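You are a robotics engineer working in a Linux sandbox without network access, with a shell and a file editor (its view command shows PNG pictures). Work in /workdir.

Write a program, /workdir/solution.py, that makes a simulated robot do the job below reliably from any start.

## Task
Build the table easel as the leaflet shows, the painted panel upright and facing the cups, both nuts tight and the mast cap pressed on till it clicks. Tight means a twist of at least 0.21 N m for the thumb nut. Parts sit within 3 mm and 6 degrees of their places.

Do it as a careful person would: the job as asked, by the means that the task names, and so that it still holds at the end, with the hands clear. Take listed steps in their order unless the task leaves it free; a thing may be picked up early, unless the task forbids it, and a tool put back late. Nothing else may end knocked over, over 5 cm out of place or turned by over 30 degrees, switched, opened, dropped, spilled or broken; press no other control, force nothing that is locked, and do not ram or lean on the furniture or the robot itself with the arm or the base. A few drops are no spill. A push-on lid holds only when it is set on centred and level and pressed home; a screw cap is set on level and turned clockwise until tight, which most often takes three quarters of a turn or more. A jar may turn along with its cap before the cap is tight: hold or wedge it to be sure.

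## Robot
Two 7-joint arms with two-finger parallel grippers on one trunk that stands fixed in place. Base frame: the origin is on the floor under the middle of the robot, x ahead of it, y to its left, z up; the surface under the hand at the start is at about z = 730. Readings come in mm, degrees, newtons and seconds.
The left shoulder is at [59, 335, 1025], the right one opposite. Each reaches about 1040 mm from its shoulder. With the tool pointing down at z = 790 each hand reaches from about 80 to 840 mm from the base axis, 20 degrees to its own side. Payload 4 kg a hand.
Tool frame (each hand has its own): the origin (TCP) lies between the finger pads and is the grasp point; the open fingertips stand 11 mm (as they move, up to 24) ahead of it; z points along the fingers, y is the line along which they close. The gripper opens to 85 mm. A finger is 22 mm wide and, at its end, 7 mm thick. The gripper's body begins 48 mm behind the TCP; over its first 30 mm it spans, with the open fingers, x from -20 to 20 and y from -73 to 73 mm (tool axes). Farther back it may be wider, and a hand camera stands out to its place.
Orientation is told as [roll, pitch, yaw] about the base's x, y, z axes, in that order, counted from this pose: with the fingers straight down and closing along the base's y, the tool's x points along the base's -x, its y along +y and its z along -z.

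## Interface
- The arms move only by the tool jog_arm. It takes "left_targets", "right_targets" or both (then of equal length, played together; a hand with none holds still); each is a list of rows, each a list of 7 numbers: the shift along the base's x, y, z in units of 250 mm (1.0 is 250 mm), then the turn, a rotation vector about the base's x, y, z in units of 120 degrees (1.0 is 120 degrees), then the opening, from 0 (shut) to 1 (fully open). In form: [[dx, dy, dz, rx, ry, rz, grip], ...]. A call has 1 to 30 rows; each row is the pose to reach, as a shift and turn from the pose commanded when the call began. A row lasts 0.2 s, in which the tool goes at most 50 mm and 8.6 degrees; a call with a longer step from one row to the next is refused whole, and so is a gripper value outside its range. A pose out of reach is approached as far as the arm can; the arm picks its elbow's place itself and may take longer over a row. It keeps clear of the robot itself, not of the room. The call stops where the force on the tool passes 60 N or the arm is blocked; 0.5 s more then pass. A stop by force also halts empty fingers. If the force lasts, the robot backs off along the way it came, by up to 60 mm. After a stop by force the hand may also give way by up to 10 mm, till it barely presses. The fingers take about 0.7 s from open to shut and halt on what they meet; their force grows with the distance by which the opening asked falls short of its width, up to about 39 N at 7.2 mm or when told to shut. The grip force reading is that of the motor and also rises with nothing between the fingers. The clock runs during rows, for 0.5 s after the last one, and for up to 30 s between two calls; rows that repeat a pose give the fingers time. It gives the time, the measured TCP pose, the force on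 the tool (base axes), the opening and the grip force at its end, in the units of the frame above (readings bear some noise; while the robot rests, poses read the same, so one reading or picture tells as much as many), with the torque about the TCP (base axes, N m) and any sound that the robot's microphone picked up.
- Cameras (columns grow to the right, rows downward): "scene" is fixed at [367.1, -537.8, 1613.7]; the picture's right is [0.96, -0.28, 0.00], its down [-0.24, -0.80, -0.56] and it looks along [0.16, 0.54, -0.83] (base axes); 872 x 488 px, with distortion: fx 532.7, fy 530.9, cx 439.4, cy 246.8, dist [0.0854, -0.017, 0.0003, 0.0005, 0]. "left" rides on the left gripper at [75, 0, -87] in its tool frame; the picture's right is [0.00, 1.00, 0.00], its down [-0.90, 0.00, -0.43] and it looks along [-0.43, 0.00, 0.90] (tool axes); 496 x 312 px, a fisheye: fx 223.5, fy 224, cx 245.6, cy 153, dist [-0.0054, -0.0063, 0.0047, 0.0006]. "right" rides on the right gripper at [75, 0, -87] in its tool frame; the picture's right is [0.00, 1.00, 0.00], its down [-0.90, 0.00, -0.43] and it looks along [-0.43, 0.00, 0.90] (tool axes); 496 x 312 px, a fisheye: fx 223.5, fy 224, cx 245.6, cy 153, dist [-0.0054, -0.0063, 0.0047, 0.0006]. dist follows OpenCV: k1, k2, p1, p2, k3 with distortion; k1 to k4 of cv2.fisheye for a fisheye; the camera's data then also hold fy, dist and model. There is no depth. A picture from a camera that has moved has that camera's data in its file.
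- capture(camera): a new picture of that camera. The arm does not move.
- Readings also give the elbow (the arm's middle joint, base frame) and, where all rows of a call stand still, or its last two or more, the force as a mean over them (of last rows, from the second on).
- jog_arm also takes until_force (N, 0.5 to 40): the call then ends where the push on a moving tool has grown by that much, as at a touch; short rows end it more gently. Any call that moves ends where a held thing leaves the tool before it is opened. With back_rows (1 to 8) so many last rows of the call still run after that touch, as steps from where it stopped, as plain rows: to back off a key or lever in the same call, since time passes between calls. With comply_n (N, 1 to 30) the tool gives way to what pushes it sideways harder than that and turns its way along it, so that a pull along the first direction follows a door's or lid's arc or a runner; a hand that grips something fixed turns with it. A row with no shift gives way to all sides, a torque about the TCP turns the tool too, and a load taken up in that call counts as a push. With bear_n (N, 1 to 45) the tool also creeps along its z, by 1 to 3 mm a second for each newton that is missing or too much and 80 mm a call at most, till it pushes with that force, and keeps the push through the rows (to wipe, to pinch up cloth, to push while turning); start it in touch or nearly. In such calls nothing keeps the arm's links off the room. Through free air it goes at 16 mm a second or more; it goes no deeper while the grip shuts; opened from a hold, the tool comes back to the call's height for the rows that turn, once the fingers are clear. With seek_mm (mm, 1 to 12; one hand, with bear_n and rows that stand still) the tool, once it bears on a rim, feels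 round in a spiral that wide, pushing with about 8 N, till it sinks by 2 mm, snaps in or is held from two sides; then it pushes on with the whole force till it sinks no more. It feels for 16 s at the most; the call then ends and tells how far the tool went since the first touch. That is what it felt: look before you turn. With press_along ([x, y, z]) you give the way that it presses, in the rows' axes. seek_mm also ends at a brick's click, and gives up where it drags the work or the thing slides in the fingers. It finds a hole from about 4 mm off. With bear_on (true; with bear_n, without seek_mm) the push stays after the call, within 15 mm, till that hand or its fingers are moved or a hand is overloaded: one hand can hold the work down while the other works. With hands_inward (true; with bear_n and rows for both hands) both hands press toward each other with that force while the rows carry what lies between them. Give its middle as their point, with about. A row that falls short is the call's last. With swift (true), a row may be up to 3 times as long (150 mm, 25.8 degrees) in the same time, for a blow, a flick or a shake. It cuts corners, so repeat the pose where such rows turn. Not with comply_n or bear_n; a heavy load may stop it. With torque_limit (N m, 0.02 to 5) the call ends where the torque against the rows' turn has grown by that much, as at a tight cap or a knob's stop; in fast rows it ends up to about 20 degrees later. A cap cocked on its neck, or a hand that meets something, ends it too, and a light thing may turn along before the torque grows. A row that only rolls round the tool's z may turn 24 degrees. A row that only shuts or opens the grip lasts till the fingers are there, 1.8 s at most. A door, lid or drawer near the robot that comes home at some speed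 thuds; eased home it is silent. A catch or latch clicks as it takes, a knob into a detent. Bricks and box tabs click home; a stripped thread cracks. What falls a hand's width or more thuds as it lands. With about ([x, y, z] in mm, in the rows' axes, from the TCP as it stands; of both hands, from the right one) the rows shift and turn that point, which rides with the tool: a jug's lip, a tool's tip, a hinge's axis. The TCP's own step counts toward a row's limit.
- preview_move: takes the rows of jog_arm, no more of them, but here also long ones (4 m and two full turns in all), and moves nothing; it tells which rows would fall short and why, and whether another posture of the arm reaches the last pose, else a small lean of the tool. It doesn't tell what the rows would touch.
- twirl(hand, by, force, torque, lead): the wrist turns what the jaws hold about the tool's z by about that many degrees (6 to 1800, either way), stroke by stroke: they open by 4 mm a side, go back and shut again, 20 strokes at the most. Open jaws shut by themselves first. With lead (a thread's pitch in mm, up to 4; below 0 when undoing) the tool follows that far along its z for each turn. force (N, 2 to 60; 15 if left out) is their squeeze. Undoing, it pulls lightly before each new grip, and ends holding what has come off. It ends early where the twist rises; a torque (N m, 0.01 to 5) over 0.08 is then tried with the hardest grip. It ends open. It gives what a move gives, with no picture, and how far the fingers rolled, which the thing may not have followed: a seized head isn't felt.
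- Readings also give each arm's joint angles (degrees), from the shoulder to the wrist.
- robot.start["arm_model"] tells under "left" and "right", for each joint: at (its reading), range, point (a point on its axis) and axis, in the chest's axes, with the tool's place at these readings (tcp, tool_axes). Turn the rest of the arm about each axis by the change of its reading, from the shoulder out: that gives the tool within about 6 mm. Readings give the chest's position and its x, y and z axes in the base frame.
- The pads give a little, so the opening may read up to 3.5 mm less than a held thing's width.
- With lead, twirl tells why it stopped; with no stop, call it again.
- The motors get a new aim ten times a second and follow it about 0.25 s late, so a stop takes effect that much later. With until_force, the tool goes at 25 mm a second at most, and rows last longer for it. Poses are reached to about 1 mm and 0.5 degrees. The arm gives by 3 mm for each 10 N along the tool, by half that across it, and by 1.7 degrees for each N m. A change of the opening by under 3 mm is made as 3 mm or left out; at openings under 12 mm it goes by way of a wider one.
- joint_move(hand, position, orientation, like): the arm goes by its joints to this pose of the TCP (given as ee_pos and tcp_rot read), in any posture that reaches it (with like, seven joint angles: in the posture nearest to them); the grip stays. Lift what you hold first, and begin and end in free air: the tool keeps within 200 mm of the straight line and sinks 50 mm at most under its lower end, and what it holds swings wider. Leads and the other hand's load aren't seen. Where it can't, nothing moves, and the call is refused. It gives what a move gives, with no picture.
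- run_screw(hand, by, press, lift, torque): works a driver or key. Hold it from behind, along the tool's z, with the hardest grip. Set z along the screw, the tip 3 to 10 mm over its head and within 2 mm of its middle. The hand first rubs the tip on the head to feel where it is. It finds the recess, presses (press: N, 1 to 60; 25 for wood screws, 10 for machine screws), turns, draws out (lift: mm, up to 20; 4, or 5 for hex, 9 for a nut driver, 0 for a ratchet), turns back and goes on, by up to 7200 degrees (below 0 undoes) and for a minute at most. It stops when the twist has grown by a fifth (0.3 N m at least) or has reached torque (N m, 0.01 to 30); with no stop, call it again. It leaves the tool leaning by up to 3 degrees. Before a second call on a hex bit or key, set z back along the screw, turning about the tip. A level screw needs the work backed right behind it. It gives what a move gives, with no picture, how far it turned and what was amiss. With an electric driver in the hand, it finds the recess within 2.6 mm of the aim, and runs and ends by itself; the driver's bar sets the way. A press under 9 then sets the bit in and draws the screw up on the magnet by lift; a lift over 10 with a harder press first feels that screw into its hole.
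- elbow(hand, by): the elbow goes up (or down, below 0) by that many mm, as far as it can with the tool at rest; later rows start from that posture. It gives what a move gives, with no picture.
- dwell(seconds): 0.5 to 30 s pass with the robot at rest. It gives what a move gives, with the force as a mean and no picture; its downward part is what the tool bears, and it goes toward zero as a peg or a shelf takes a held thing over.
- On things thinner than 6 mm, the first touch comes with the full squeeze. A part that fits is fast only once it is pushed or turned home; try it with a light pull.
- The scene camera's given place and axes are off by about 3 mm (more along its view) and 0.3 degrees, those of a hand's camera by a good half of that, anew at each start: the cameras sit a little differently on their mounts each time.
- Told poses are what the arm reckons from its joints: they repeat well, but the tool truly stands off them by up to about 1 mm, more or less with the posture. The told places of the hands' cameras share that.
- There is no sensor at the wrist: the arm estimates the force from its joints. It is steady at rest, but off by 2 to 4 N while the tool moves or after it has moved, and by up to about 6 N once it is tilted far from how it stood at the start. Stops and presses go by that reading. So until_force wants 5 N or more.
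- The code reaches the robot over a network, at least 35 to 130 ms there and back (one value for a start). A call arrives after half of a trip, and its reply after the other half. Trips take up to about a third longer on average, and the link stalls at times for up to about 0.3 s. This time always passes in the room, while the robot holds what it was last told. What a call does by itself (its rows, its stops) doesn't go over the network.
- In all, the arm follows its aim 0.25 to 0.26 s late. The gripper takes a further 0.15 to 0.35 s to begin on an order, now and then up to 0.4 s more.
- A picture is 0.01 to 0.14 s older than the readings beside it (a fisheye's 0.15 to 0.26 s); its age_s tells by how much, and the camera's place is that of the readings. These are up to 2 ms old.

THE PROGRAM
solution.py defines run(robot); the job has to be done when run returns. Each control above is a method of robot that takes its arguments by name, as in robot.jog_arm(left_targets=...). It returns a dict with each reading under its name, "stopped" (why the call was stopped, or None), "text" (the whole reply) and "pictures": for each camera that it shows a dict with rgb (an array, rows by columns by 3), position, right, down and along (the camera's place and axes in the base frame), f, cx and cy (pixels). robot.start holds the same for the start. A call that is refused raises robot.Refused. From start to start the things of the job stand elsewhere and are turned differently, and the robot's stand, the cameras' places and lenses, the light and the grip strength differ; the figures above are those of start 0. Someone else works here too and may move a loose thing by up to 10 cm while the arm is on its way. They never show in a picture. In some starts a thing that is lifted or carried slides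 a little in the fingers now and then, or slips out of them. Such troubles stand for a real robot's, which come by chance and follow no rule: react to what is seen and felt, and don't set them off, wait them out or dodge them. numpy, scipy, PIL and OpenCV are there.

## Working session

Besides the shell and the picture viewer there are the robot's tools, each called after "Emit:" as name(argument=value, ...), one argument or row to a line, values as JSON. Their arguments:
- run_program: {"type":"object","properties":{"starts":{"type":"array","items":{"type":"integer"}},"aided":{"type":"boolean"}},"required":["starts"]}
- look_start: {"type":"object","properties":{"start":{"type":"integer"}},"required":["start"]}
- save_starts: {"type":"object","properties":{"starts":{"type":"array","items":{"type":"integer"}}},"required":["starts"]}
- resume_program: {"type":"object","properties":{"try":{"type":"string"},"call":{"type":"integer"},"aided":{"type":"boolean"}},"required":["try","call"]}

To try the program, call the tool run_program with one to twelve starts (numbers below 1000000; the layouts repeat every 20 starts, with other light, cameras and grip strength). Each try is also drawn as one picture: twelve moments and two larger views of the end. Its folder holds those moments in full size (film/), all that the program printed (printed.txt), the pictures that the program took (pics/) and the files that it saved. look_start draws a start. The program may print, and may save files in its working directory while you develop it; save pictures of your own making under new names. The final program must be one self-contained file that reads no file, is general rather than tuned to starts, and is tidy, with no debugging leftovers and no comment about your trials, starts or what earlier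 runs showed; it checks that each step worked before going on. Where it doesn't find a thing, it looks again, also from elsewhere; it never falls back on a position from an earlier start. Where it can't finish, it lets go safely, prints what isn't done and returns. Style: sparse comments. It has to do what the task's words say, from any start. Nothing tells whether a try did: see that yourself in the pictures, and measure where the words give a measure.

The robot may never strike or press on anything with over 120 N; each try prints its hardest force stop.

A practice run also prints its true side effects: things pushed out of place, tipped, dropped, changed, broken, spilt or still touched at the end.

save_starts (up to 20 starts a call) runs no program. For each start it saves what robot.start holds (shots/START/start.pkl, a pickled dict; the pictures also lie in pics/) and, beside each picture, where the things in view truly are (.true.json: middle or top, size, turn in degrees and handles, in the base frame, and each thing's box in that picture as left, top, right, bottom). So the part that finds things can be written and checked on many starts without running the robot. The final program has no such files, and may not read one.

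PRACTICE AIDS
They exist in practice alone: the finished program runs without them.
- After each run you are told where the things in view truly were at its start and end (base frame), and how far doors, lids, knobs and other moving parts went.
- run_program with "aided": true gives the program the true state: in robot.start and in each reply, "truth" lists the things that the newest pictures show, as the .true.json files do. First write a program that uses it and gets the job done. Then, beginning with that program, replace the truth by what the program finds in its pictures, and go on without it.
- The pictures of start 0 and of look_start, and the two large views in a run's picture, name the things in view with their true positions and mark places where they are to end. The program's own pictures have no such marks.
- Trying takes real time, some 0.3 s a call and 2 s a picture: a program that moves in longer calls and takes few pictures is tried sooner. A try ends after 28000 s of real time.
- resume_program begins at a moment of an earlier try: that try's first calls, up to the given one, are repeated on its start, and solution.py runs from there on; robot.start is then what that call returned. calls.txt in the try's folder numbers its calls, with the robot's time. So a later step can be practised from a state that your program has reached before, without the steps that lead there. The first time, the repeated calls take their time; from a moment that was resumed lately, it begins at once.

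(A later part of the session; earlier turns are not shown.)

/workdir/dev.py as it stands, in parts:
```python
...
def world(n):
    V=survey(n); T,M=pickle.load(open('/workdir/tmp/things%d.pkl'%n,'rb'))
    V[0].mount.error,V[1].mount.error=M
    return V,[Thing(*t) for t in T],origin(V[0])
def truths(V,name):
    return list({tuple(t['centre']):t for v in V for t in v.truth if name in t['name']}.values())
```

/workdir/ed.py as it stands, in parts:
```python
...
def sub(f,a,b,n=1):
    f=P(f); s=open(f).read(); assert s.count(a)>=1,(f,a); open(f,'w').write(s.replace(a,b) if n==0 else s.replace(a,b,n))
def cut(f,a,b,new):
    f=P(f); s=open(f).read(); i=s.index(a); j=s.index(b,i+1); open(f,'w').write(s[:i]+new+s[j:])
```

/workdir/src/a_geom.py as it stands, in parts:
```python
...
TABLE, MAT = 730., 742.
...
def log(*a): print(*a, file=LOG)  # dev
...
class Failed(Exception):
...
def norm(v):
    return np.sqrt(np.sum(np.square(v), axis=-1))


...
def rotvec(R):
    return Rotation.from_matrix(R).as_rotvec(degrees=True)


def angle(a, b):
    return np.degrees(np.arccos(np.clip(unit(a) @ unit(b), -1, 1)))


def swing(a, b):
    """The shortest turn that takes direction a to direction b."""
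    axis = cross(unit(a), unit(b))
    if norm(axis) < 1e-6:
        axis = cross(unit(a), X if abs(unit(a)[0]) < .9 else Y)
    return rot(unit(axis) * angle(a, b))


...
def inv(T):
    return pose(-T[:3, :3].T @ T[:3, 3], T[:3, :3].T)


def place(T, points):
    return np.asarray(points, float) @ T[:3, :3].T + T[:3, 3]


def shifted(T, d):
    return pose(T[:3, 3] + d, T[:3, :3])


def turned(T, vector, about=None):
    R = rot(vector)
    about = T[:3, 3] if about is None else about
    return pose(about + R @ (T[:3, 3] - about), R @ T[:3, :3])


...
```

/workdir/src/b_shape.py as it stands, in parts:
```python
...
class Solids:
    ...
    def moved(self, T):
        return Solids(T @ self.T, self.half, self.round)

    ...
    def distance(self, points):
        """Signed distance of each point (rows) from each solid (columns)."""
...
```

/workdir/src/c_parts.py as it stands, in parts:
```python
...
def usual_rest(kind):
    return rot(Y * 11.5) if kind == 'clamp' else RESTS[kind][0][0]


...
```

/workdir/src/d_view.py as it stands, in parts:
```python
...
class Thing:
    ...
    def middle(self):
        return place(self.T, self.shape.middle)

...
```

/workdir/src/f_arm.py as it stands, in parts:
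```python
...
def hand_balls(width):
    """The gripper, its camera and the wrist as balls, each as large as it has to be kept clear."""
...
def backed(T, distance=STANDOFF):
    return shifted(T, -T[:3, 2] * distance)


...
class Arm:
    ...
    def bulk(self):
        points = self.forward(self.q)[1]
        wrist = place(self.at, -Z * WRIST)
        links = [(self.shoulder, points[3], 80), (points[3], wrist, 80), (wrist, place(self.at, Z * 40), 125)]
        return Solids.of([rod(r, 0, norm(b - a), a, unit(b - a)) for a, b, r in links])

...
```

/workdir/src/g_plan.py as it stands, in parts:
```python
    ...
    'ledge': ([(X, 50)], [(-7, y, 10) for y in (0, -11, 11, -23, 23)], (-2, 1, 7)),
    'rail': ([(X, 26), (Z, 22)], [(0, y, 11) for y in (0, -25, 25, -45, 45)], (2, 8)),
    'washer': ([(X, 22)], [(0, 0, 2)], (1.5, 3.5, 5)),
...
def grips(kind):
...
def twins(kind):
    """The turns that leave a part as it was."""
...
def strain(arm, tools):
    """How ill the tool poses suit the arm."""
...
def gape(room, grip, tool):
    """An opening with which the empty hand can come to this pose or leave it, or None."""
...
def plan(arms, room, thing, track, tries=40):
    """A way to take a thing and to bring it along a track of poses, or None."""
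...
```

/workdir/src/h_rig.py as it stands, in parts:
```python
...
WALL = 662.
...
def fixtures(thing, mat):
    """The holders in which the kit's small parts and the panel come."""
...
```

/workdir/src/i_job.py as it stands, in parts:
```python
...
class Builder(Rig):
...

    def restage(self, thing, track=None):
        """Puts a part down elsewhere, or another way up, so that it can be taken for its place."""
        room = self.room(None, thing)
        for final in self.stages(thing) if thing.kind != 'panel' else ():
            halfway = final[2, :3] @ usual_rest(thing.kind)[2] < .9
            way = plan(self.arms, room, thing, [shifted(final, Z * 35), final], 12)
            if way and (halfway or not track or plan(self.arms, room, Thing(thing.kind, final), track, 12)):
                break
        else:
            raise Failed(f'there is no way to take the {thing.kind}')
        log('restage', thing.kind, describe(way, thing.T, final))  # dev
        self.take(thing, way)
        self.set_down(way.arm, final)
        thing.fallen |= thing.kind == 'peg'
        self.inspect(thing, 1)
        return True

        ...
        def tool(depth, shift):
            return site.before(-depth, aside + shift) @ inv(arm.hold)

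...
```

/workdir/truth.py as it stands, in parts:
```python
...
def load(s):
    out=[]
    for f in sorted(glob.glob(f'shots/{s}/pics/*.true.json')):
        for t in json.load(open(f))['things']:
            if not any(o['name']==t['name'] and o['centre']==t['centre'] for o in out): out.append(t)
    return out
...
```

```bash
cd /workdir && cat t13.py all13.sh trial.py exp_nut.py devrun.py build.sh lg.sh; nproc; free -m
```

```text
# offline test of the whole motion logic with perfect knowledge: t13.py layouts (one = verbose)
import dev
from dev import *
VERB=len(sys.argv)<3
out=[]; PRESS=os.environ.get('PRESS')
def say(*a):
    s=' '.join(map(str,a))
    if VERB:
        if not s.startswith(('   try','   grip','   turn','   landed','   home','   drawn','   back','   p')): print(s)
    elif s.startswith('restage'): out.append('R:'+s.split()[1])
    elif s.startswith('   wrench') and ' 0 300' not in s: out.append('w%s/%s'%tuple(s.split()[2:4]))
dev.log=say
class Robot:
    def preview_move(s,**k): return {'text':''}
    def joint_move(s,hand,position,orientation,like):
        a=[a for a in s.b.arms if a.name==hand][0]; s.b.reply['t']+=np.degrees(np.abs(a.q-a.home).max())/20+1; a.q=a.home; a.at=a.rest; s.b.resets+=1
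class Sim(Builder):
    resets=0; spun=0
    def read(s,r): pass
    def jog(s,paths,touching=False,**o):
        for a,p in paths.items():
            Q=a.follow(a.q,p); s.reply['t']+=.2*len(p)+.8
            if 'torque_limit' in o:
                s.spun+=len(p)*gap(a.aim,p[0])[1]
            if len(Q)<len(p): say('SHORT',len(Q),len(p),np.degrees(a.q).round(),p[-1][:3,3],a.stretch(p[-1])); out.append('SHORT'); return 'out of reach'
            if o.get("until_force")==5: pass
            elif a.thing or not touching:
                room=Room([t for t in s.things if t is not a.thing and t is not s.target])
                if not room.admits(hand_balls(round(a.opening if a.thing else a.grip)),p,-1): say('HIT',p[-1][:3,3]); out.append('HIT:%s'%s.target.kind)
            a.q,a.aim,a.at=Q[-1],p[-1],p[-1]
            if a.thing: a.thing.T=a.at@a.hold
            if 'torque_limit' in o and s.spun>2100: return 'torque'
        return ''
    def jaws(s,a,w): a.grip=w; a.opening=max(w,s.width); s.reply['t']+=1.3
    def look(s,a): s.pics+=1
    def note(s,*a): pass
    def follow_load(s,*a): pass
    def follow_easel(s,*a): return True
    def inspect(s,t,n):
        for _ in range(n): s.vantage(t.middle,130+t.shape.radius)
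    def confirm(s,thing,view): pass
    def take(s,thing,way): s.width=way.grip.width; s.target=thing; s.spun=0; Builder.take(s,thing,way)
    def yielded(s,*a): return 0.
    def recover(s,t): raise Failed('astray')
    def shown(s,*a): return True
    def present(s,*a): return True
    def snug(s,*a): pass
    def peck(s,arm,site,tilted): s.move(arm,tilted(3.7,site.aside)); return site.aside
    def finish(s,arm,step):
        s.heard='' if PRESS else 'snap'; Builder.finish(s,arm,step)
for n in map(int,sys.argv[1:]):
    V,T,O=world(n); r=Robot(); r.start=pickle.load(open('shots/%d/start.pkl'%n,'rb')); b=r.b=Sim(r); b.things=T; b.mat=T[0]; b.base=T[1]; b.pics=0; b.target=T[0]; out.clear(); t0=time.time()
    for t in truths(V,'cup'):
        if sum(q.kind=='cup' for q in T)<2 and all(norm(q.middle-t['centre'])>15 for q in T): T.append(at('cup',t['centre']))
    for t in list(T): T+=fixtures(t,b.mat)
    if hasattr(b,'prepare'): b.prepare()
    for step in STEPS:
        try: b.fit(step)
        except Failed as e:
            say('FAIL',step,e); out.append('FAIL:%s%d(%s)'%(*step,str(e)[:24]))
            th=next((a.thing for a in b.arms if a.thing),None) or b.fitted.get(step) or b.loose(step[0])[0]; th.T=b.site(*step).final; b.fitted[step]=th
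            for a in b.arms: a.thing=None; a.q,a.aim,a.at=a.home,a.rest,a.rest
    print(n,O[:2],'t%d p%d u%d cpu%d'%(b.reply['t'],b.pics,b.resets,time.time()-t0),*out,flush=True)
#!/bin/bash
python t13.py 0 2 4 6 8 10 12 14 16 18 > tmp/p0.txt 2>&1 &
python t13.py 1 3 5 7 9 11 13 15 17 19 > tmp/p1.txt 2>&1; wait; sort -n tmp/p0.txt tmp/p1.txt
G=globals(); exec(open('/workdir/devrun.py').read(), G)
n=_START.get(round(robot.start['left_ee_pos'][0],1))
log('start',n)
if n in (1,4,15): G['SKIP']=('ledge','panel',('peg',-1),('peg',1),'clamp','cup'); G['NUTSTOP']=1500
exec(open('/workdir/exp_nut.py').read(), G)
def _yaw(s,arm,nut):
    r=s.robot.capture(camera=arm.name); T=r.get('truth') or []
    return [(q['name'][-3:],q['yaw'],q['centre'][2]) for q in T if ('nut' in q['name'] or 'upright' in q['name']) and norm((nut.middle-q['centre'])[:2])<15]
def _twirl(s,arm,nut,**k):
    r=s.robot.twirl(hand=arm.name,**k); s.read(r); arm.aim=arm.at
    log('      twirl',k,round(r['t']),_yaw(s,arm,nut),[l for l in r['text'].split('\n') if l.startswith(('fingers','strokes','stopped'))],arm.at[2,3]); return r['stopped']
def _snug(s,arm,nut,first,sweep):
    log('      yaw',_yaw(s,arm,nut),s.reply[arm.name+'_grasp_force'])
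    if angle(first[:3,2],-Z)>1: return
    s.jog({arm:s.stroke(arm,arm.q,arm.aim,nut,sweep/2)[0]})
    if NUTSTOP<1e8:
        for _ in range(2):
            if _twirl(s,arm,nut,by=900,force=15,torque=.05,lead=1.2): break
        for t in (.1,.15,.2,.25,.3,.4): _twirl(s,arm,nut,by=40,force=60,torque=t)
        s.jaws(arm,38)
        for _ in range(3):
            s.jog({arm:s.stroke(arm,arm.q,arm.aim,nut,-70)[0]}); s.jaws(arm,0); g=s.reply[arm.name+'_grasp_force']; s.turn(arm,nut,70,3.); s.jaws(arm,38); log('      own',g,_yaw(s,arm,nut))
    else:
        for _ in range(3):
            if _twirl(s,arm,nut,by=40,force=60,torque=.25): break
    s.jaws(arm,38)
Builder.snug=_snug
# exec'd at the beginning of run() in dev builds: state dumps, tracebacks
import pickle as _pk, traceback as _tb, time as _tm, resource as _rs
_START={485.8:0,510.0:1,478.2:2,537.3:3,444.1:4,489.9:5,482.6:6,493.1:7,509.9:8,453.8:9,454.6:10,449.4:11,433.2:12,487.6:13,523.0:14,486.1:15,501.3:16,517.5:18,483.2:19}
def _dump(b,tag):
    st=dict(t=b.reply['t'],things=[(t.kind,t.T,t.checked,t.fallen) for t in b.things],fitted={k:b.things.index(t) for k,t in b.fitted.items() if t in b.things},
        arms=[(a.aim,a.grip,a.mount.error,a.mount.grey,a.mount.patch) for a in b.arms],shots=getattr(b,'shots',-1))
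    with open('states.pkl','ab') as f: _pk.dump((tag,st),f)
def _load(b,path,tag):
    with open(path,'rb') as f:
        while True:
            k,st=_pk.load(f)
            if k==tag: break
    b.things=[]
    for kind,T,c,fa in st['things']:
        t=Thing(kind,T); t.checked,t.fallen=c,fa; b.things.append(t)
    b.fitted={k:b.things[i] for k,i in st['fitted'].items()}; b.mat,b.base=b.things[:2]
    for a,(aim,g,e,grey,patch) in zip(b.arms,st['arms']): a.aim,a.grip,a.mount.error,a.mount.grey,a.mount.patch=aim,g,e,grey,patch
    b.shots=st['shots']
_fit0=Builder.fit
def _fit(s,step):
    _dump(s,step); log('== %s t=%.1f cpu=%.0f mem=%d'%(step,s.reply['t'],_tm.process_time(),_rs.getrusage(0).ru_maxrss/1024)); return _fit0(s,step)
Builder.fit=_fit
_build0=Builder.build
def _build(s):
    try: return _build0(s)
    except Failed: raise
    except Exception: log(_tb.format_exc()); raise Failed('crash')
Builder.build=_build
#!/bin/bash
# build.sh [final]: joins src/*.py; 'final' strips the lines marked '# dev'
cd /workdir
if [ "$1" = final ]; then cat src/*.py | grep -v '# dev$' | cat -s > tmp/s.py; python - <<'P'
import re
s=''.join(l for f in sorted(__import__('glob').glob('/workdir/src/*.py')) for l in open(f) if not l.rstrip().endswith('# dev'))
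open('/workdir/solution.py','w').write(re.sub(r'\n{4,}','\n\n\n',s))
P
else cat src/*.py > solution.py; fi
python -m py_compile solution.py && wc -l solution.py
#!/bin/bash
# lg.sh RUN [from-pattern]: compact log
awk -v p="${2:-==}" 'index($0,p){on=1} on' runs/$1/log.txt | grep -v 'every row is in reach' | cut -c1-${3:-230}
2
               total        used        free      shared  buff/cache   available
Mem:            3984         279        3803          13          51        3705
Swap:              0           0           0
```

```bash
cd /workdir && cat dev.py | head -70 && ./build.sh && timeout 500 python t13.py 2 2>&1 | tail -30
```

```text
import glob,pickle,sys,time,os
os.environ.setdefault('OPENBLAS_NUM_THREADS','1')
exec(''.join(open(f).read() for f in sorted(glob.glob('/workdir/src/*.py'))))
np.set_printoptions(precision=2,suppress=True,linewidth=190)
CAM=pose(EYE,np.array([[0,1,0],[-.9037,0,-.4281],[-.4281,0,.9037]]).T)
def views_of(path):
    P=pickle.load(open(path,'rb')); M={'left':Mount(),'right':Mount()}; out=[]; fs={}
    names=sorted(glob.glob(os.path.dirname(path)+'/pics/*.png'))[-len(P):]
    for c,name in zip(P,names+[None]*99):
        if c['model']!='fisheye': out.append(None); continue
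        if 'hands' in c: h=c['cam']; p,R,w=c['hands'][h]; tool=pose(p,R)
        else:
            h='left' if 'left' in name else 'right'; w=85
            tool=pose(c['position'],np.array([c[k] for k in ('right','down','along')]).T)@inv(CAM)
        v=View(c,tool,w,M[h]); v.truth=c.get('truth'); v.hand=h; v.hands=c.get('hands'); out.append(v)
    return out
def survey(n): return views_of(glob.glob(f'/workdir/runs/01[23]_start{n}/pics.pkl')[0])
def draw(view,things,s=4,crop=None,others=None,pad=15,size=None):
    uv=np.concatenate([view.project(place(t.T,t.shape.hull)) for t in (crop or things)])
    x0,y0=np.maximum(uv.min(0)-pad,0).astype(int); x1,y1=np.minimum(uv.max(0)+pad,[496,312]).astype(int)
    if x1<=x0+3 or y1<=y0+3: return np.zeros((8,8,3),np.uint8)
    if size: s=size/max(x1-x0,y1-y0)
    im=cv2.resize(view.rgb[y0:y1,x0:x1],None,fx=s,fy=s,interpolation=cv2.INTER_CUBIC)
    for t in things:
        p,a,r,_=t.outline(view,things if others is None else others)
        for q,k in zip(view.project(place(t.T,p)),r):
            u,v=((q-[x0,y0]+.5)*s-.5).round().astype(int); im[max(v,0):max(v+2,0),max(u,0):max(u+2,0)]=(0,0,255) if k else (0,160,0)
    return im
def sheet(ims,out='tmp/a.png',width=1700):
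    rows=[[]]
    for i in ims:
        if sum(j.shape[1]+4 for j in rows[-1])+i.shape[1]>width and rows[-1]: rows.append([])
        rows[-1].append(i)
    rs=[]
    for r in rows:
        h=max(i.shape[0] for i in r); rs.append(np.hstack([np.pad(i,((0,h-i.shape[0]),(0,4),(0,0))) for i in r]))
    w=max(r.shape[1] for r in rs)
    cv2.imwrite('/workdir/'+out,np.vstack([np.pad(r,((0,4),(0,w-r.shape[1]),(0,0))) for r in rs])[...,::-1])
def at(kind,c,R=np.eye(3)): return Thing(kind,pose(np.array(c,float)-R@SHAPES[kind].middle,R))
def kit(O):
    O=np.array(O,float); L=rot(Y*90)
    return [Thing('base',pose(O+[610,55,768])),at('upright',O+[552,240,752],L),at('upright',O+[552,296,752],L),at('mast',O+[462,427,749],L),
      at('peg',O+[503,-125,750],L),at('peg',O+[503,-177,750],L),at('peg',O+[487,-229,750],L.T),at('washer',O+[415,-135,752]),at('washer',O+[415,-185,752])]
def origin(v): return np.array(min([t for t in v.truth if 'upright' in t['name']],key=lambda t:t['centre'][1])['centre'])-[552,240,752]
def table(thing,views,others,least=6):
    """mean residual (mm) per straight edge or circle"""
    acc={}
    for v in views:
        p,a,r,_=thing.outline(v,others)
        if not len(p): continue
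        f,s,k=v.edges(place(thing.T,p),a@thing.T[:3,:3].T,2.5)
        E=thing.shape.edges
        for q,n,ff,ss,kk in zip(p,a,f,s,k):
            if ss<6 or kk<1.0: continue
            d=norm(E[:,0]-q); i=d.argmin()
            if d[i]>1e-6: key='sil z%d'%(round(q[2]/12)*12); acc.setdefault(key,[]).append(ff/kk); continue
            e=E[i]; m=e[1] if abs(e[1]@n)>abs(e[2]@n) else e[2]; o=e[2] if m is e[1] else e[1]
            if abs(m@n)<.85: continue
            if np.abs(m).max()>.9999: j=np.abs(m).argmax(); key='%s=%g(%s)'%('xyz'[j],round(q[j],1),'+' if m[j]>0 else '-'); acc.setdefault(key,[]).append(ff/kk/n[j])
            else: key='round %s'%np.round(q@np.abs(e[2]),1)+('o' if not thing.shape.cuts.__len__() or np.abs(thing.shape.cuts.distance(q[None])).min()>.01 else 'i'); acc.setdefault(key,[]).append(ff/kk/(m@n))
    print(thing.kind,'  '.join('%s:%+.2f/%d'%(k,np.median(x),len(x)) for k,x in sorted(acc.items()) if len(x)>=least))
def world(n):
    V=survey(n); T,M=pickle.load(open('/workdir/tmp/things%d.pkl'%n,'rb'))
    V[0].mount.error,V[1].mount.error=M
    return V,[Thing(*t) for t in T],origin(V[0])
def truths(V,name):
    return list({tuple(t['centre']):t for v in V for t in v.truth if name in t['name']}.values())
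2223 solution.py
restage cup left w38 [ 0.  0. 18.] c6.7 (z[ 0.7 -0.1 -0.7] x[0.7 0.  0.7] s460) (z[ 0.  -0.7 -0.7] x[ 0.   0.7 -0.7] s592) (52, 52)
plan ('upright', -1) left w20 [ 0.  0. 80.] c6.6 (z[-0.4  0.  -0.9] x[ 0.9  0.  -0.4] s619) (z[ 0.9  0.  -0.4] x[0.4 0.  0.9] s370) (34, 34)
   unwound left [ 14.  23.  60.  77. -20.  90. 164.] [-44.  20. -29.  75.  10.  87. 136.] 5.5s (0.0, 0.0)
restage upright left w20 [ 0.  0. 80.] c6.0 (z[-0.  0. -1.] x[-1. -0.  0.] s498) (z[-0. -0. -1.] x[-1. -0.  0.] s424) (34, 34)
plan ('upright', 1) left w20 [ 0.  0. 80.] c6.1 (z[-0.6  0.  -0.8] x[-0.8 -0.   0.6] s621) (z[ 0.8  0.  -0.6] x[-0.6 -0.  -0.8] s305) (34, 34)
plan ('peg', -1) left w15.2 [  0.   0. -12.] c14.4 (z[ 0.3  0.  -1. ] x[-1.  -0.  -0.3] s499) (z[ 0.3 -0.5 -0.8] x[-1.  -0.1 -0.2] s461) (29.2, 29.2)
plan ('peg', 1) left w15.2 [  0.   0. -12.] c14.4 (z[ 0.3  0.  -1. ] x[-1.  -0.  -0.3] s538) (z[ 0.3  0.5 -0.8] x[-1.   0.1 -0.2] s513) (29.2, 29.2)
plan ('ledge', 0) left w50 [-7.  0. 10.] c7.7 (z[-0.   0.1 -1. ] x[0.  1.  0.1] s435) (z[-0.   0.1 -1. ] x[-0.   1.   0.1] s601) (64, 64)
   unwound left [ -7.  18.  25.  77.  -7.  87. 151.] [-44.  20. -29.  75.  10.  87. 136.] 3.7s (0.0, 0.0)
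FAIL ('rail', 0) there is no way to take the rail
plan ('washer', -1) left w22 [0. 0. 2.] c31.6 (z[ 0.1 -0.  -1. ] x[-1.   0.3 -0.1] s482) (z[ 0.1 -0.  -1. ] x[-1.   0.3 -0.1] s623) (36, 36)
plan ('washer', 1) left w22 [0. 0. 2.] c31.6 (z[ 0.1 -0.  -1. ] x[-1.   0.3 -0.1] s520) (z[ 0.1 -0.  -1. ] x[-1.   0.3 -0.1] s572) (36, 36)
plan ('nut', -1) left w26.7 [0.  0.  8.5] c13.2 (z[ 0.1 -0.1 -1. ] x[-0.7  0.7 -0.1] s648) (z[ 0.1 -0.1 -1. ] x[-0.9  0.5 -0.1] s627) (40.7, 40.7)
   wrench left 0 300
plan ('nut', 1) left w26.7 [0.  0.  8.5] c13.2 (z[ 0.1 -0.1 -1. ] x[-0.7  0.7 -0.2] s587) (z[ 0.1 -0.  -1. ] x[-1.   0.3 -0.1] s577) (40.7, 40.7)
   wrench left 0 300
plan ('mast', 0) left w22 [ 0.  0. 32.] c8.6 (z[-0.5  0.  -0.9] x[-0.9 -0.   0.5] s611) (z[ 0.9  0.  -0.5] x[-0.5 -0.  -0.9] s339) (36, 36)
   unwound left [ -44.   20.  -30.   75. -170.  -88.  -45.] [-44.  20. -29.  75.  10.  87. 136.] 10.0s (0.0, 0.0)
plan ('peg', 0) left w15.2 [ 0.  0. -9.] c14.0 (z[-0. -0. -1.] x[-1.  0.  0.] s646) (z[ 0.  0. -1.] x[-1. -0. -0.] s657) (29.2, 29.2)
   shoved 15.5 False (18.99999999999961, 0.0) [0. 0. 0.]
plan ('panel', 0) left w4 [  0.  36. 138.] c14.7 (z[ 0.1 -0.3 -1. ] x[ 0.   1.  -0.3] s692) (z[ 0.  -0.3 -1. ] x[-0.   1.  -0.3] s586) (18, 18)
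plan ('clamp', 0) left w40 [-12.   0.   6.] c7.6 (z[ 0.  0. -1.] x[-0.6 -0.8 -0. ] s528) (z[ 0.  0. -1.] x[-1. -0. -0.] s631) (54, 54)
HIT [598.89 154.92 982.54]
plan ('cap', 0) left w21 [0. 0. 7.] c17.0 (z[-0. -0. -1.] x[-1.  -0.2  0. ] s646) (z[ 0.  0. -1.] x[-1. -0. -0.] s655) (35, 35)
plan ('cup', -1) right w38 [ 0.  0. 18.] c7.3 (z[ 0.1  0.  -1. ] x[-1.  -0.3 -0.1] s453) (z[ 0.1  0.  -1. ] x[-1.  -0.3 -0.1] s623) (52, 52)
plan ('cup', 1) right w38 [ 0.  0. 18.] c7.3 (z[ 0.1  0.  -1. ] x[-1.  -0.3 -0.1] s357) (z[ 0.1  0.1 -1. ] x[-0.9 -0.5 -0.1] s671) (52, 52)
2 [  0. 100.] t708 p89 u3 cpu18 FAIL:rail0(there is no way to take ) HIT:clamp
```

```bash
cd /workdir && cat > t30.py <<'E'
from dev import *
n=int(sys.argv[1]); kind=sys.argv[2]
V,T,O=world(n)
class R: start=pickle.load(open('shots/%d/start.pkl'%n,'rb'))
b=Builder(R()); b.things=T; b.mat,b.base=T[:2]
for t in list(T): T+=fixtures(t,b.mat)
th=[t for t in T if t.kind==kind][0]
print(th.T, truths(V,kind))
room=b.room(None,th)
opts=grips(kind); same=twins(kind)
tools=same[None]@np.array([g.T for g in opts])[:,None]
takes=th.T@tools
for arm in b.arms:
    st=strain(arm,takes)
    ok=[(round(st[k,i],1),opts[k].width,opts[k].spot[1],takes[k,i][:3,2].round(2),gape(room,opts[k],takes[k,i])) for k,i in zip(*np.nonzero(np.isfinite(st)))]
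    print(arm.name,len(ok),sum(o[-1] is not None for o in ok))
    for o in sorted([o for o in ok if o[-1]],key=lambda o:o[0])[:12]: print(o)
print([(t.kind,t.middle.round()) for t in T if norm(t.middle-th.middle)<220])
E
python t30.py 2 rail
```

```text
[[  0.01  -1.    -0.   466.98]
 [  0.84   0.     0.54 593.26]
 [ -0.54  -0.01   0.84 737.02]
 [  0.     0.     0.     1.  ]] [{'name': 'easel cross rail', 'centre': [466.0, 600.0, 746.0], 'size': [220.0, 26.0, 22.0], 'yaw': 0.0, 'tilt': 31, 'foot_top_z': [730.0, 762.0]}]
left 480 0
right 0 0
[('rail', array([467., 599., 746.])), ('mast', array([463., 526., 750.])), ('clamp', array([558., 496., 754.])), ('cap', array([663., 557., 754.])), ('block', array([573., 527., 747.]))]
```

Emit:
look_start(
  start=2,
)

```text
t: 0.0
left_ee_pos: [478.2, 259.1, 1003.0]
left_tcp_rot: [0.0, 0.0, -0.1]
left_ft_force: [0.0, 0.0, 0.0]
left_moment: [0.0, 0.0, 0.0]
left_opening: 85.1
left_grasp_force: 0.0
left_joint angles: [-9.1, 20.2, -25.7, 92.2, 9.2, 69.7, 161.6]
left_elbow: [200.0, 359.1, 1421.2]
right_ee_pos: [452.4, -83.7, 1074.8]
right_tcp_rot: [0.0, -0.1, 0.0]
right_ft_force: [0.0, 0.0, 0.0]
right_moment: [0.0, 0.0, 0.0]
right_opening: 85.1
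right_grasp_force: 0.1
right_joint angles: [19.7, 22.3, -19.1, 74.6, 7.2, 84.2, 141.8]
right_elbow: [209.9, -282.1, 1415.0]
chest position: [0.1, -0.1, 1025.0]
chest axes: [[1.0, 0.0, 0.0], [0.0, 1.0, 0.0], [0.0, 0.0, 1.0]]
pictures: runs/018_start2/pics/000_scene.png, runs/018_start2/pics/000_right.png, runs/018_start2/pics/000_left.png
```

View /workdir/runs/018_start2/pics/000_scene.png

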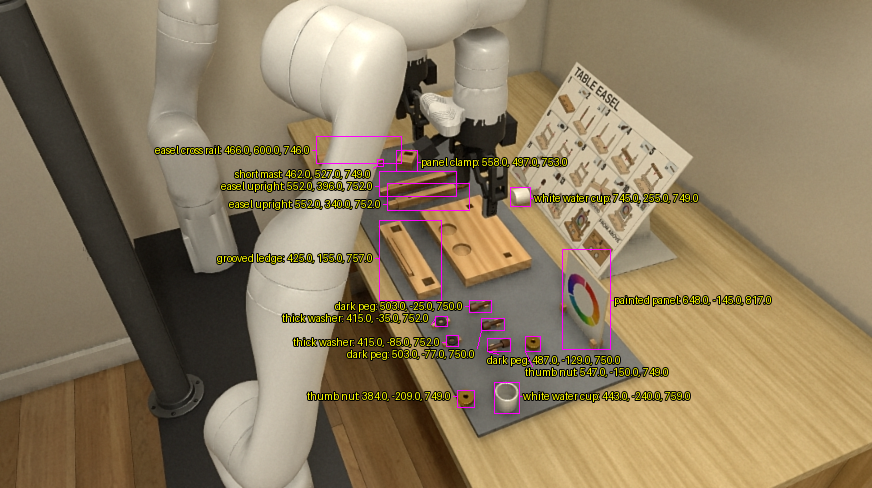

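```bash
cd /workdir && cat src/b_shape.py | sed -n 1,188p
```

```text
# ---------------------------------------------------------------- solids and shapes

def box(x, y, z, T=np.eye(4)):
    """A block from three ranges; a single number stands for plus and minus it."""
    lo, hi = np.array([(-a, a) if np.isscalar(a) else a for a in (x, y, z)], float).T
    return T @ pose((lo + hi) / 2), (hi - lo) / 2, False


def rod(radius, start, end, at=(0, 0, 0), axis=Z):
    middle = np.array(at, float) + axis * (start + end) / 2
    return pose(middle, swing(Z, axis)), np.array([radius, radius, (end - start) / 2]), True


class Solids:
    """Blocks and rods, for distances and lines of sight."""

    def __init__(self, T, half, is_round):
        self.T = np.reshape(T, (-1, 4, 4))
        self.half = np.reshape(half, (-1, 3))
        self.round = np.array(is_round, bool)

    @staticmethod
    def of(items):
        return Solids(*[[item[k] for item in items] for k in range(3)])

    @staticmethod
    def join(groups):
        groups = [Solids.of([])] + list(groups)
        return Solids(*[np.concatenate([getattr(g, k) for g in groups]) for k in ('T', 'half', 'round')])

    def __len__(self):
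        return len(self.round)

    def __getitem__(self, chosen):
        return Solids(self.T[chosen], self.half[chosen], self.round[chosen])

    def moved(self, T):
        return Solids(T @ self.T, self.half, self.round)

    def local(self, points):
        R, t = self.T[:, :3, :3], self.T[:, :3, 3]
        flat = points @ R.transpose(1, 2, 0).reshape(3, -1) - np.einsum('mi,mij->jm', t, R).ravel()
        return flat.reshape(len(points), 3, len(self)).transpose(1, 0, 2)

    def distance(self, points):
        """Signed distance of each point (rows) from each solid (columns)."""
        x, y, z = np.abs(self.local(points))
        a = np.where(self.round, np.sqrt(x * x + y * y), x) - self.half[:, 0]
        b = np.where(self.round, -1e3, y - self.half[:, 1])
        c = z - self.half[:, 2]
        outside = np.sqrt(np.maximum(a, 0) ** 2 + np.maximum(b, 0) ** 2 + np.maximum(c, 0) ** 2)
        return outside + np.minimum(np.maximum(np.maximum(a, b), c), 0)

    def spans(self, eye, points):
        """Where the lines from the eye (0) to the points (1) enter and leave each solid."""
        o = self.local(eye[None])
        d = self.local(points) - o + 1e-9
        h = self.half.T[:, None]
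        a, b = (-h - o) / d, (h - o) / d
        enter, leave = np.minimum(a, b).max(0), np.maximum(a, b).min(0)
        k = self.round
        if k.any():
            (ox, oy), (dx, dy) = o[:2, :, k], d[:2, :, k]
            square = dx * dx + dy * dy
            middle = -(ox * dx + oy * dy) / square
            width = np.sqrt(np.maximum(middle ** 2 - (ox * ox + oy * oy - self.half[k, 0] ** 2) / square, 0))
            enter[:, k], leave[:, k] = np.maximum(enter[:, k], middle - width), np.minimum(leave[:, k], middle + width)
        return np.maximum(enter, 0), np.minimum(leave, 1)


def ticks(half, step):
    n = max(1, int(round(2 * half / step)))
    return ((np.arange(n) + .5) / n * 2 - 1) * half


def circle(n):
    a = (np.arange(n) + .5) * 2 * np.pi / n
    return np.stack([np.cos(a), np.sin(a), 0 * a], 1)


def edges_of(item, step):
    """For each edge: rows of a point and the normals of the two faces that meet there."""
    T, h, is_round = item
    if is_round:
        edges = [[(r * h[0] + Z * side * h[2], r, Z * side) for r in circle(max(10, int(6.3 * h[0] / step)))] for side in (-1, 1)]
    else:
        edges = [[((a * i + b * j) * h + c * t, a * i, b * j) for t in ticks(h @ c, min(step * max(1, h @ c / 50), h @ c * .7))]
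                 for (a, b, c), i, j in itertools.product(((X, Y, Z), (Y, Z, X), (Z, X, Y)), (-1, 1), (-1, 1))]
    return [np.array(rows) @ T[:3, :3].T + np.outer(X, T[:3, 3]) for rows in edges]


def faces_of(item, step):
    """Rows of a point on the surface and its normal."""
    T, h, is_round = item
    rows = []
    if is_round:
        rows += [(r * h[0] + Z * t, r) for r in circle(max(6, int(6.3 * h[0] / step))) for t in ticks(h[2], step)]
        for radius in ticks(h[0] / 2, step * .7) + h[0] / 2:
            rows += [(r * radius + Z * h[2] * s, Z * s) for r in circle(max(3, int(6.3 * radius / step))) for s in (-1, 1)]
    else:
        for (a, b, c), s in itertools.product(((X, Y, Z), (Y, Z, X), (Z, X, Y)), (-1, 1)):
            rows += [(a * u + b * v + c * h * s, c * s) for u in ticks(h @ a, step) for v in ticks(h @ b, step)]
    rows = np.array(rows) @ T[:3, :3].T
    rows[:, 0] += T[:3, 3]
    return rows


class Shape:
    """A rigid part: solids less cuts, perhaps with a dome (height of its centre, radius) or printed edges.

    Its real edges are rounded off or lie off by about `rough` mm.
    """

    def __init__(self, colour, solids, cuts=(), dome=None, prints=(), step=3., rough=.15):
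        self.colour, self.dome, self.step, self.rough = colour, dome, step, rough
        self.solids, self.cuts = Solids.of(solids), Solids.of(cuts)
        edges = [edge for item in [*solids, *cuts] for edge in edges_of(item, step)]
        numbers, edges = np.repeat(np.arange(len(edges)), [len(edge) for edge in edges]), np.concatenate(edges)
        p, a, b = edges.transpose(1, 0, 2)
        signs = np.array([(-1, -1), (-1, 1), (1, -1), (1, 1)])
        filled = np.stack([self.holds(p + .1 * (i * a + j * b)) for i, j in signs], 1)
        corner = signs[filled.argmax(1)]
        edges[:, 1:] *= -corner[..., None]
        keep = filled.sum(1) == 1
        if dome:
            keep &= p[:, 2] < dome[0] / 2
        self.edges, self.numbers, self.prints = edges[keep], numbers[keep], np.reshape(prints, (-1, 3, 3))
        area = np.sum(self.solids.half * np.roll(self.solids.half, 1, 1)) * 8
        faces = np.concatenate([faces_of(item, max(3., np.sqrt(area / 250))) for item in solids])
        self.faces = faces[self.holds(faces[:, 0] - .1 * faces[:, 1]) & ~self.holds(faces[:, 0] + .1 * faces[:, 1])]
        self.hull = np.concatenate([edge[:, 0] for item in solids for edge in edges_of(item, 3.)])
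        if dome:
            n = unit(np.vstack([circle(12) + Z * k for k in (0, .6, 2)]))
            self.faces = np.concatenate([self.faces, np.stack([n * dome[1] + Z * dome[0], n], 1)])
            self.hull = np.vstack([self.hull, n * dome[1] + Z * dome[0], Z * sum(dome)])
        self.bulk = Solids.of([*solids, rod(dome[1], dome[0], sum(dome) - 1)]) if dome else self.solids
        self.middle = (self.hull.min(0) + self.hull.max(0)) / 2
        self.radius = norm(self.hull - self.middle).max()

    def holds(self, points):
        return (self.solids.distance(points) < 0).any(1) & ~(self.cuts.distance(points) < 0).any(1)

    def hides(self, eye, points):
        enter, leave = self.solids.spans(eye, points)
        length = np.maximum(leave - enter, 0)
        if len(self.cuts):
            a, b = self.cuts.spans(eye, points)
            length -= np.maximum(np.minimum(leave[..., None], b[:, None]) - np.maximum(enter[..., None], a[:, None]), 0).sum(2)
        hidden = length.max(1) * norm(points - eye) > .6
        if self.dome:
            to, sight = Z * self.dome[0] - eye, unit(points - eye)
            hidden |= (norm(cross(sight, to)) < self.dome[1] - .5) & (norm(points - eye) > sight @ to)
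        return hidden

    def outline(self, eye):
        """Visible edge points, the directions across the edges as the eye sees them, which are rims, and the edges' numbers."""
        p, a, b = self.edges.transpose(1, 0, 2)
        sight = unit(eye - p)
        fa, fb = np.sum(a * sight, 1), np.sum(b * sight, 1)
        keep = (np.maximum(fa, fb) > .15) & (fa * fa + fb * fb > .1)
        points, across = [p[keep]], [unit(a * fb[:, None] - b * fa[:, None])[keep] * np.sign(fb - fa)[keep, None]]
        rims, numbers = np.minimum(fa, fb)[keep] < 0, self.numbers[keep]
        p, a, b = self.prints.transpose(1, 0, 2)
        sight = unit(eye - p)
        keep = np.sum(a * sight, 1) > .15
        points.append(p[keep])
        across.append(unit(cross(sight, cross(a, b)))[keep])
        rods = self.solids[self.solids.round]
        for T, h in zip(rods.T, rods.half):
            e = place(inv(T), eye)
            if np.hypot(*e[:2]) > max(1.5 * h[0], .3 * abs(e[2])):
                for s in (-1, 1):
                    phi = np.arctan2(e[1], e[0]) + s * np.arccos(h[0] / np.hypot(*e[:2]))
                    n, t = np.array([np.cos(phi), np.sin(phi), 0]), ticks(h[2], self.step)
                    points.append(place(T, n * h[0] + np.outer(t, Z)))
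                    across.append(np.tile(T[:3, :3] @ n, (len(t), 1)))
        if self.dome:
            n = circle(max(14, int(2.3 * self.dome[1]))) @ swing(Z, eye - Z * self.dome[0]).T
            n = n[n[:, 2] > -.35]
            points.append(n * self.dome[1] + Z * self.dome[0])
            across.append(n)
        numbers = np.concatenate([numbers] + [np.full(len(p), self.numbers.max() + k) for k, p in enumerate(points) if k])
        points, across = np.concatenate(points), np.concatenate(across)
        rims = np.r_[rims, np.ones(len(points) - len(rims), bool)]
        seen = ~self.hides(eye, points + across * .3 * rims[:, None])
        return points[seen], across[seen], rims[seen], numbers[seen]
```

```bash
cd /workdir && cat ed.py && python - <<'E'
from ed import *
sub('g',"for y in (0, -25, 25, -45, 45)], (2, 8)),","for y in (0, -25, 25, -45, 45)], (-4, -1, 2, 8)),")
E
python t30.py 2 rail | cut -c1-200; python t30.py 11 rail | cut -c1-200
```

```text
def P(f): return '/workdir/src/'+[n for n in __import__('os').listdir('/workdir/src') if n.startswith(f)][0]
def sub(f,a,b,n=1):
    f=P(f); s=open(f).read(); assert s.count(a)>=1,(f,a); open(f,'w').write(s.replace(a,b) if n==0 else s.replace(a,b,n))
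def cut(f,a,b,new):
    f=P(f); s=open(f).read(); i=s.index(a); j=s.index(b,i+1); open(f,'w').write(s[:i]+new+s[j:])
[[  0.01  -1.    -0.   466.98]
 [  0.84   0.     0.54 593.26]
 [ -0.54  -0.01   0.84 737.02]
 [  0.     0.     0.     1.  ]] [{'name': 'easel cross rail', 'centre': [466.0, 600.0, 746.0], 'size': [220.0, 26.0, 22.0], 'yaw': 0.0, 'tilt': 31, 'foot_top_z': [730.0, 762.0]}]
left 974 0
right 0 0
[('rail', array([467., 599., 746.])), ('mast', array([463., 526., 750.])), ('clamp', array([558., 496., 754.])), ('cap', array([663., 557., 754.])), ('block', array([573., 527., 747.]))]
[[  0.    -1.     0.05 402.28]
 [ -0.     0.05   1.   445.6 ]
 [ -1.    -0.    -0.   743.35]
 [  0.     0.     0.     1.  ]] [{'name': 'easel cross rail', 'centre': [402.0, 457.0, 743.0], 'size': [220.0, 26.0, 22.0], 'yaw': 177.0, 'tilt': 90, 'foot_top_z': [730.0, 756.0]}]
left 1560 160
(-1.4, 22, 0.0, array([ 0., -0., -1.]), 36)
(-1.4, 22, 0.0, array([ 0., -0., -1.]), 36)
(-1.4, 22, 0.0, array([ 0., -0., -1.]), 36)
(-1.4, 22, 0.0, array([ 0., -0., -1.]), 36)
(-1.4, 22, 0.0, array([ 0., -0., -1.]), 36)
(-1.4, 22, 0.0, array([ 0., -0., -1.]), 36)
(-1.4, 22, -25.0, array([ 0., -0., -1.]), 36)
(-1.4, 22, -25.0, array([ 0., -0., -1.]), 36)
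(-1.4, 22, -25.0, array([ 0., -0., -1.]), 36)
(-1.4, 22, -25.0, array([ 0., -0., -1.]), 36)
(-1.4, 22, -25.0, array([ 0., -0., -1.]), 36)
(-1.4, 22, -25.0, array([ 0., -0., -1.]), 36)
right 0 0
[('rail', array([403., 457., 743.])), ('mast', array([412., 377., 749.])), ('cap', array([452., 296., 754.])), ('block', array([522., 377., 747.]))]
```

```bash
cd /workdir && cat >> t30.py <<'E'
print('mat',b.mat.middle)
arm=b.arms[0]; st=strain(arm,takes)
for k,i in zip(*np.nonzero(np.isfinite(st))):
    g=opts[k]; tool=takes[k,i]
    if g.spot[1] or i or g.width!=26 or tool[0,2]<0 or tool[2,2]>-.5: continue
    why=[]
    for w,d in ((26,0),(35,0),(35,15),(35,55)):
        B=hand_balls(w); P=place(backed(tool,d),B[:,:3])
        why.append('w%d d%d: table %.1f wall %.0f mat %.1f'%(w,d,(P[:,2]-B[:,3]).min()-TABLE,b.mat.middle[1]+WALL-(P[:,1]+B[:,3]).max(),(b.mat.shape.bulk.moved(b.mat.T).distance(P).min(1)-B[:,3]).min()))
    print(tool[:3,2].round(2),tool[:3,0].round(1),(tool[:3,3]-th.middle).round(),*why[1::2])
E
python t30.py 2 rail | cut -c1-200 | tail -n +8 | head -40
```

```text
mat [540.98 154.46 735.81]
[ 0.71 -0.39 -0.59] [0.7 0.4 0.6] [-20.  11.  16.] w35 d0: table -0.1 wall 21 mat 10.9 w35 d55: table 32.3 wall 0 mat 47.5
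[ 0.5  -0.47 -0.72] [0.9 0.3 0.4] [-14.  13.  20.] w35 d0: table 2.5 wall -7 mat 13.5 w35 d55: table 42.3 wall -33 mat 59.2
[ 0.26 -0.53 -0.81] [1.  0.1 0.2] [-7. 15. 23.] w35 d0: table 5.1 wall -25 mat 16.1 w35 d55: table 49.6 wall -54 mat 67.8
[ 0.   -0.54 -0.84] [ 1. -0.  0.] [-0. 15. 23.] w35 d0: table 7.5 wall -31 mat 18.8 w35 d55: table 53.7 wall -61 mat 72.6
[ 0.71 -0.39 -0.59] [-0.7 -0.4 -0.6] [-20.  11.  16.] w35 d0: table -0.1 wall 21 mat 10.9 w35 d55: table 32.3 wall 0 mat 47.5
[ 0.5  -0.47 -0.72] [-0.9 -0.3 -0.4] [-14.  13.  20.] w35 d0: table 2.5 wall -7 mat 13.5 w35 d55: table 42.3 wall -33 mat 59.2
[ 0.26 -0.53 -0.81] [-1.  -0.1 -0.2] [-7. 15. 23.] w35 d0: table 5.1 wall -25 mat 16.1 w35 d55: table 49.6 wall -54 mat 67.8
[ 0.   -0.54 -0.84] [-1.  0. -0.] [-0. 15. 23.] w35 d0: table 7.5 wall -31 mat 18.8 w35 d55: table 53.7 wall -61 mat 72.6
[ 0.71 -0.39 -0.59] [0.7 0.4 0.6] [-18.  10.  15.] w35 d0: table -1.8 wall 23 mat 9.1 w35 d55: table 30.6 wall 1 mat 45.4
[ 0.5  -0.47 -0.72] [0.9 0.3 0.4] [-13.  12.  18.] w35 d0: table 0.3 wall -6 mat 11.3 w35 d55: table 40.1 wall -32 mat 56.7
[ 0.26 -0.53 -0.81] [1.  0.1 0.2] [-7. 13. 20.] w35 d0: table 2.6 wall -24 mat 13.6 w35 d55: table 47.1 wall -53 mat 64.9
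[ 0.   -0.54 -0.84] [ 1. -0.  0.] [-0. 14. 21.] w35 d0: table 5.0 wall -30 mat 16.0 w35 d55: table 51.2 wall -59 mat 69.6
[ 0.71 -0.39 -0.59] [-0.7 -0.4 -0.6] [-18.  10.  15.] w35 d0: table -1.8 wall 23 mat 9.1 w35 d55: table 30.6 wall 1 mat 45.4
[ 0.5  -0.47 -0.72] [-0.9 -0.3 -0.4] [-13.  12.  18.] w35 d0: table 0.3 wall -6 mat 11.3 w35 d55: table 40.1 wall -32 mat 56.7
[ 0.26 -0.53 -0.81] [-1.  -0.1 -0.2] [-7. 13. 20.] w35 d0: table 2.6 wall -24 mat 13.6 w35 d55: table 47.1 wall -53 mat 64.9
[ 0.   -0.54 -0.84] [-1.  0. -0.] [-0. 14. 21.] w35 d0: table 5.0 wall -30 mat 16.0 w35 d55: table 51.2 wall -59 mat 69.6
[ 0.71 -0.39 -0.59] [0.7 0.4 0.6] [-16.   9.  13.] w35 d0: table -3.6 wall 24 mat 7.4 w35 d55: table 28.8 wall 2 mat 43.3
[ 0.5  -0.47 -0.72] [0.9 0.3 0.4] [-11.  10.  16.] w35 d0: table -1.9 wall -5 mat 9.1 w35 d55: table 37.9 wall -31 mat 54.1
[ 0.26 -0.53 -0.81] [1.  0.1 0.2] [-6. 12. 18.] w35 d0: table 0.2 wall -22 mat 11.2 w35 d55: table 44.7 wall -51 mat 62.1
[ 0.   -0.54 -0.84] [ 1. -0.  0.] [-0. 12. 18.] w35 d0: table 2.5 wall -28 mat 13.5 w35 d55: table 48.6 wall -58 mat 66.6
[ 0.71 -0.39 -0.59] [-0.7 -0.4 -0.6] [-16.   9.  13.] w35 d0: table -3.6 wall 24 mat 7.4 w35 d55: table 28.8 wall 2 mat 43.3
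[ 0.5  -0.47 -0.72] [-0.9 -0.3 -0.4] [-11.  10.  16.] w35 d0: table -1.9 wall -5 mat 9.1 w35 d55: table 37.9 wall -31 mat 54.1
[ 0.26 -0.53 -0.81] [-1.  -0.1 -0.2] [-6. 12. 18.] w35 d0: table 0.2 wall -22 mat 11.2 w35 d55: table 44.7 wall -51 mat 62.1
[ 0.   -0.54 -0.84] [-1.  0. -0.] [-0. 12. 18.] w35 d0: table 2.5 wall -28 mat 13.5 w35 d55: table 48.6 wall -58 mat 66.6
[ 0.71 -0.39 -0.59] [0.7 0.4 0.6] [-11.   6.   9.] w35 d0: table -7.2 wall 26 mat 3.8 w35 d55: table 25.3 wall 5 mat 39.2
[ 0.5  -0.47 -0.72] [0.9 0.3 0.4] [-8.  8. 12.] w35 d0: table -6.2 wall -2 mat 4.8 w35 d55: table 33.6 wall -28 mat 49.0
[ 0.26 -0.53 -0.81] [1.  0.1 0.2] [-4.  8. 13.] w35 d0: table -4.6 wall -19 mat 6.3 w35 d55: table 39.9 wall -48 mat 56.3
[ 0.   -0.54 -0.84] [ 1. -0.  0.] [-0.  9. 13.] w35 d0: table -2.6 wall -25 mat 8.4 w35 d55: table 43.6 wall -55 mat 60.7
[ 0.71 -0.39 -0.59] [-0.7 -0.4 -0.6] [-11.   6.   9.] w35 d0: table -7.2 wall 26 mat 3.8 w35 d55: table 25.3 wall 5 mat 39.2
[ 0.5  -0.47 -0.72] [-0.9 -0.3 -0.4] [-8.  8. 12.] w35 d0: table -6.2 wall -2 mat 4.8 w35 d55: table 33.6 wall -28 mat 49.0
[ 0.26 -0.53 -0.81] [-1.  -0.1 -0.2] [-4.  8. 13.] w35 d0: table -4.6 wall -19 mat 6.3 w35 d55: table 39.9 wall -48 mat 56.3
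[ 0.   -0.54 -0.84] [-1.  0. -0.] [-0.  9. 13.] w35 d0: table -2.6 wall -25 mat 8.4 w35 d55: table 43.6 wall -55 mat 60.7
```

```bash
cd /workdir && python - <<'E'
from ed import *
sub('g',"(-4, -1, 2, 8)),","(2, 8)),")
cut('i',"    def restage(self, thing, track=None):","        log('restage'",'''    def restage(self, thing, track=None):
        """Puts a part down elsewhere, or another way up, so that it can be taken for its place."""
        room, stages = self.room(None, thing), self.stages(thing) if thing.kind != 'panel' else []
        # A tilted part that cannot be taken square is taken a little askew.
        up = max(np.vstack([thing.T[:3, :3].T, -thing.T[:3, :3].T]), key=lambda axis: axis[2])
        askew = Thing(thing.kind, turned(thing.T, rotvec(swing(up, Z)) / 2, thing.middle))
        for like, final in itertools.product([thing, askew][:1 + (angle(up, Z) > 8)], stages):
            halfway = final[2, :3] @ usual_rest(thing.kind)[2] < .9
            way = plan(self.arms, room, like, [shifted(final, Z * 35), final], 12)
            if way and (halfway or not track or plan(self.arms, room, Thing(thing.kind, final), track, 12)):
                way.taken = inv(thing.T) @ like.T @ way.taken
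                break
        else:
            raise Failed(f'there is no way to take the {thing.kind}')
''')
E
timeout 500 python t13.py 2 2>&1 | grep -v unwound | grep -A1 -E "rail|^2" | cut -c1-200
```

```text
restage rail left w26 [ 0.  0. 11.] c5.3 (z[ 0.  -0.3 -1. ] x[-1.  0. -0.] s542) (z[ 0.  0. -1.] x[0. 1. 0.] s438) (40, 40)
plan ('rail', 0) left w26 [ 0.  0. 11.] c5.3 (z[ 0. -0. -1.] x[ 0.  1. -0.] s438) (z[ 0. -0. -1.] x[-0.  1. -0.] s623) (40, 40)
plan ('washer', -1) left w22 [0. 0. 2.] c31.6 (z[ 0.1 -0.  -1. ] x[-1.   0.3 -0.1] s482) (z[ 0.1 -0.  -1. ] x[-1.   0.3 -0.1] s623) (36, 36)
--
2 [  0. 100.] t766 p96 u3 cpu20 HIT:clamp
```

```bash
cd /workdir && time ./all13.sh
```

```text
0 [50.  0.] t737 p85 u4 cpu11 HIT:clamp
1 [0. 0.] t698 p87 u2 cpu14
2 [  0. 100.] t766 p96 u3 cpu15 R:cup R:upright R:rail HIT:clamp
3 [-50. 100.] t732 p90 u1 cpu14 R:upright HIT:clamp
4 [-100. -100.] t732 p88 u3 cpu18 R:peg
5 [-50.   0.] t744 p90 u2 cpu20 R:upright
6 [-50.   0.] t716 p89 u2 cpu13 R:upright HIT:clamp
7 [50. 50.] t746 p88 u2 cpu14 w0/200 HIT:clamp
8 [-50. -50.] t740 p90 u5 cpu9 R:cup
9 [ 50. 100.] t746 p91 u3 cpu10 R:cup SHORT HIT:clamp
10 [-100.  100.] t762 p92 u2 cpu16 R:upright
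11 [-50. -50.] t718 p89 u5 cpu9 R:cup HIT:clamp
12 [-50.   0.] t723 p88 u4 cpu16 R:upright HIT:clamp
13 [50. 50.] t757 p87 u3 cpu15 w0/200
14 [100. -50.] t1077 p92 u6 cpu11 R:upright w7/120 w7/120 HIT:clamp
15 [0. 0.] t714 p87 u4 cpu10
16 [100.  50.] t846 p87 u1 cpu8 R:cup w14/90
17 [50. 50.] t746 p85 u2 cpu8 w0/200 HIT:clamp
18 [ 0. 50.] t773 p92 u1 cpu19 R:upright R:upright SHORT
19 [-50. 100.] t814 p95 u3 cpu17 R:cup R:upright R:upright SHORT HIT:clamp
real	2m22.652s
user	4m31.707s
sys	0m0.580s
```

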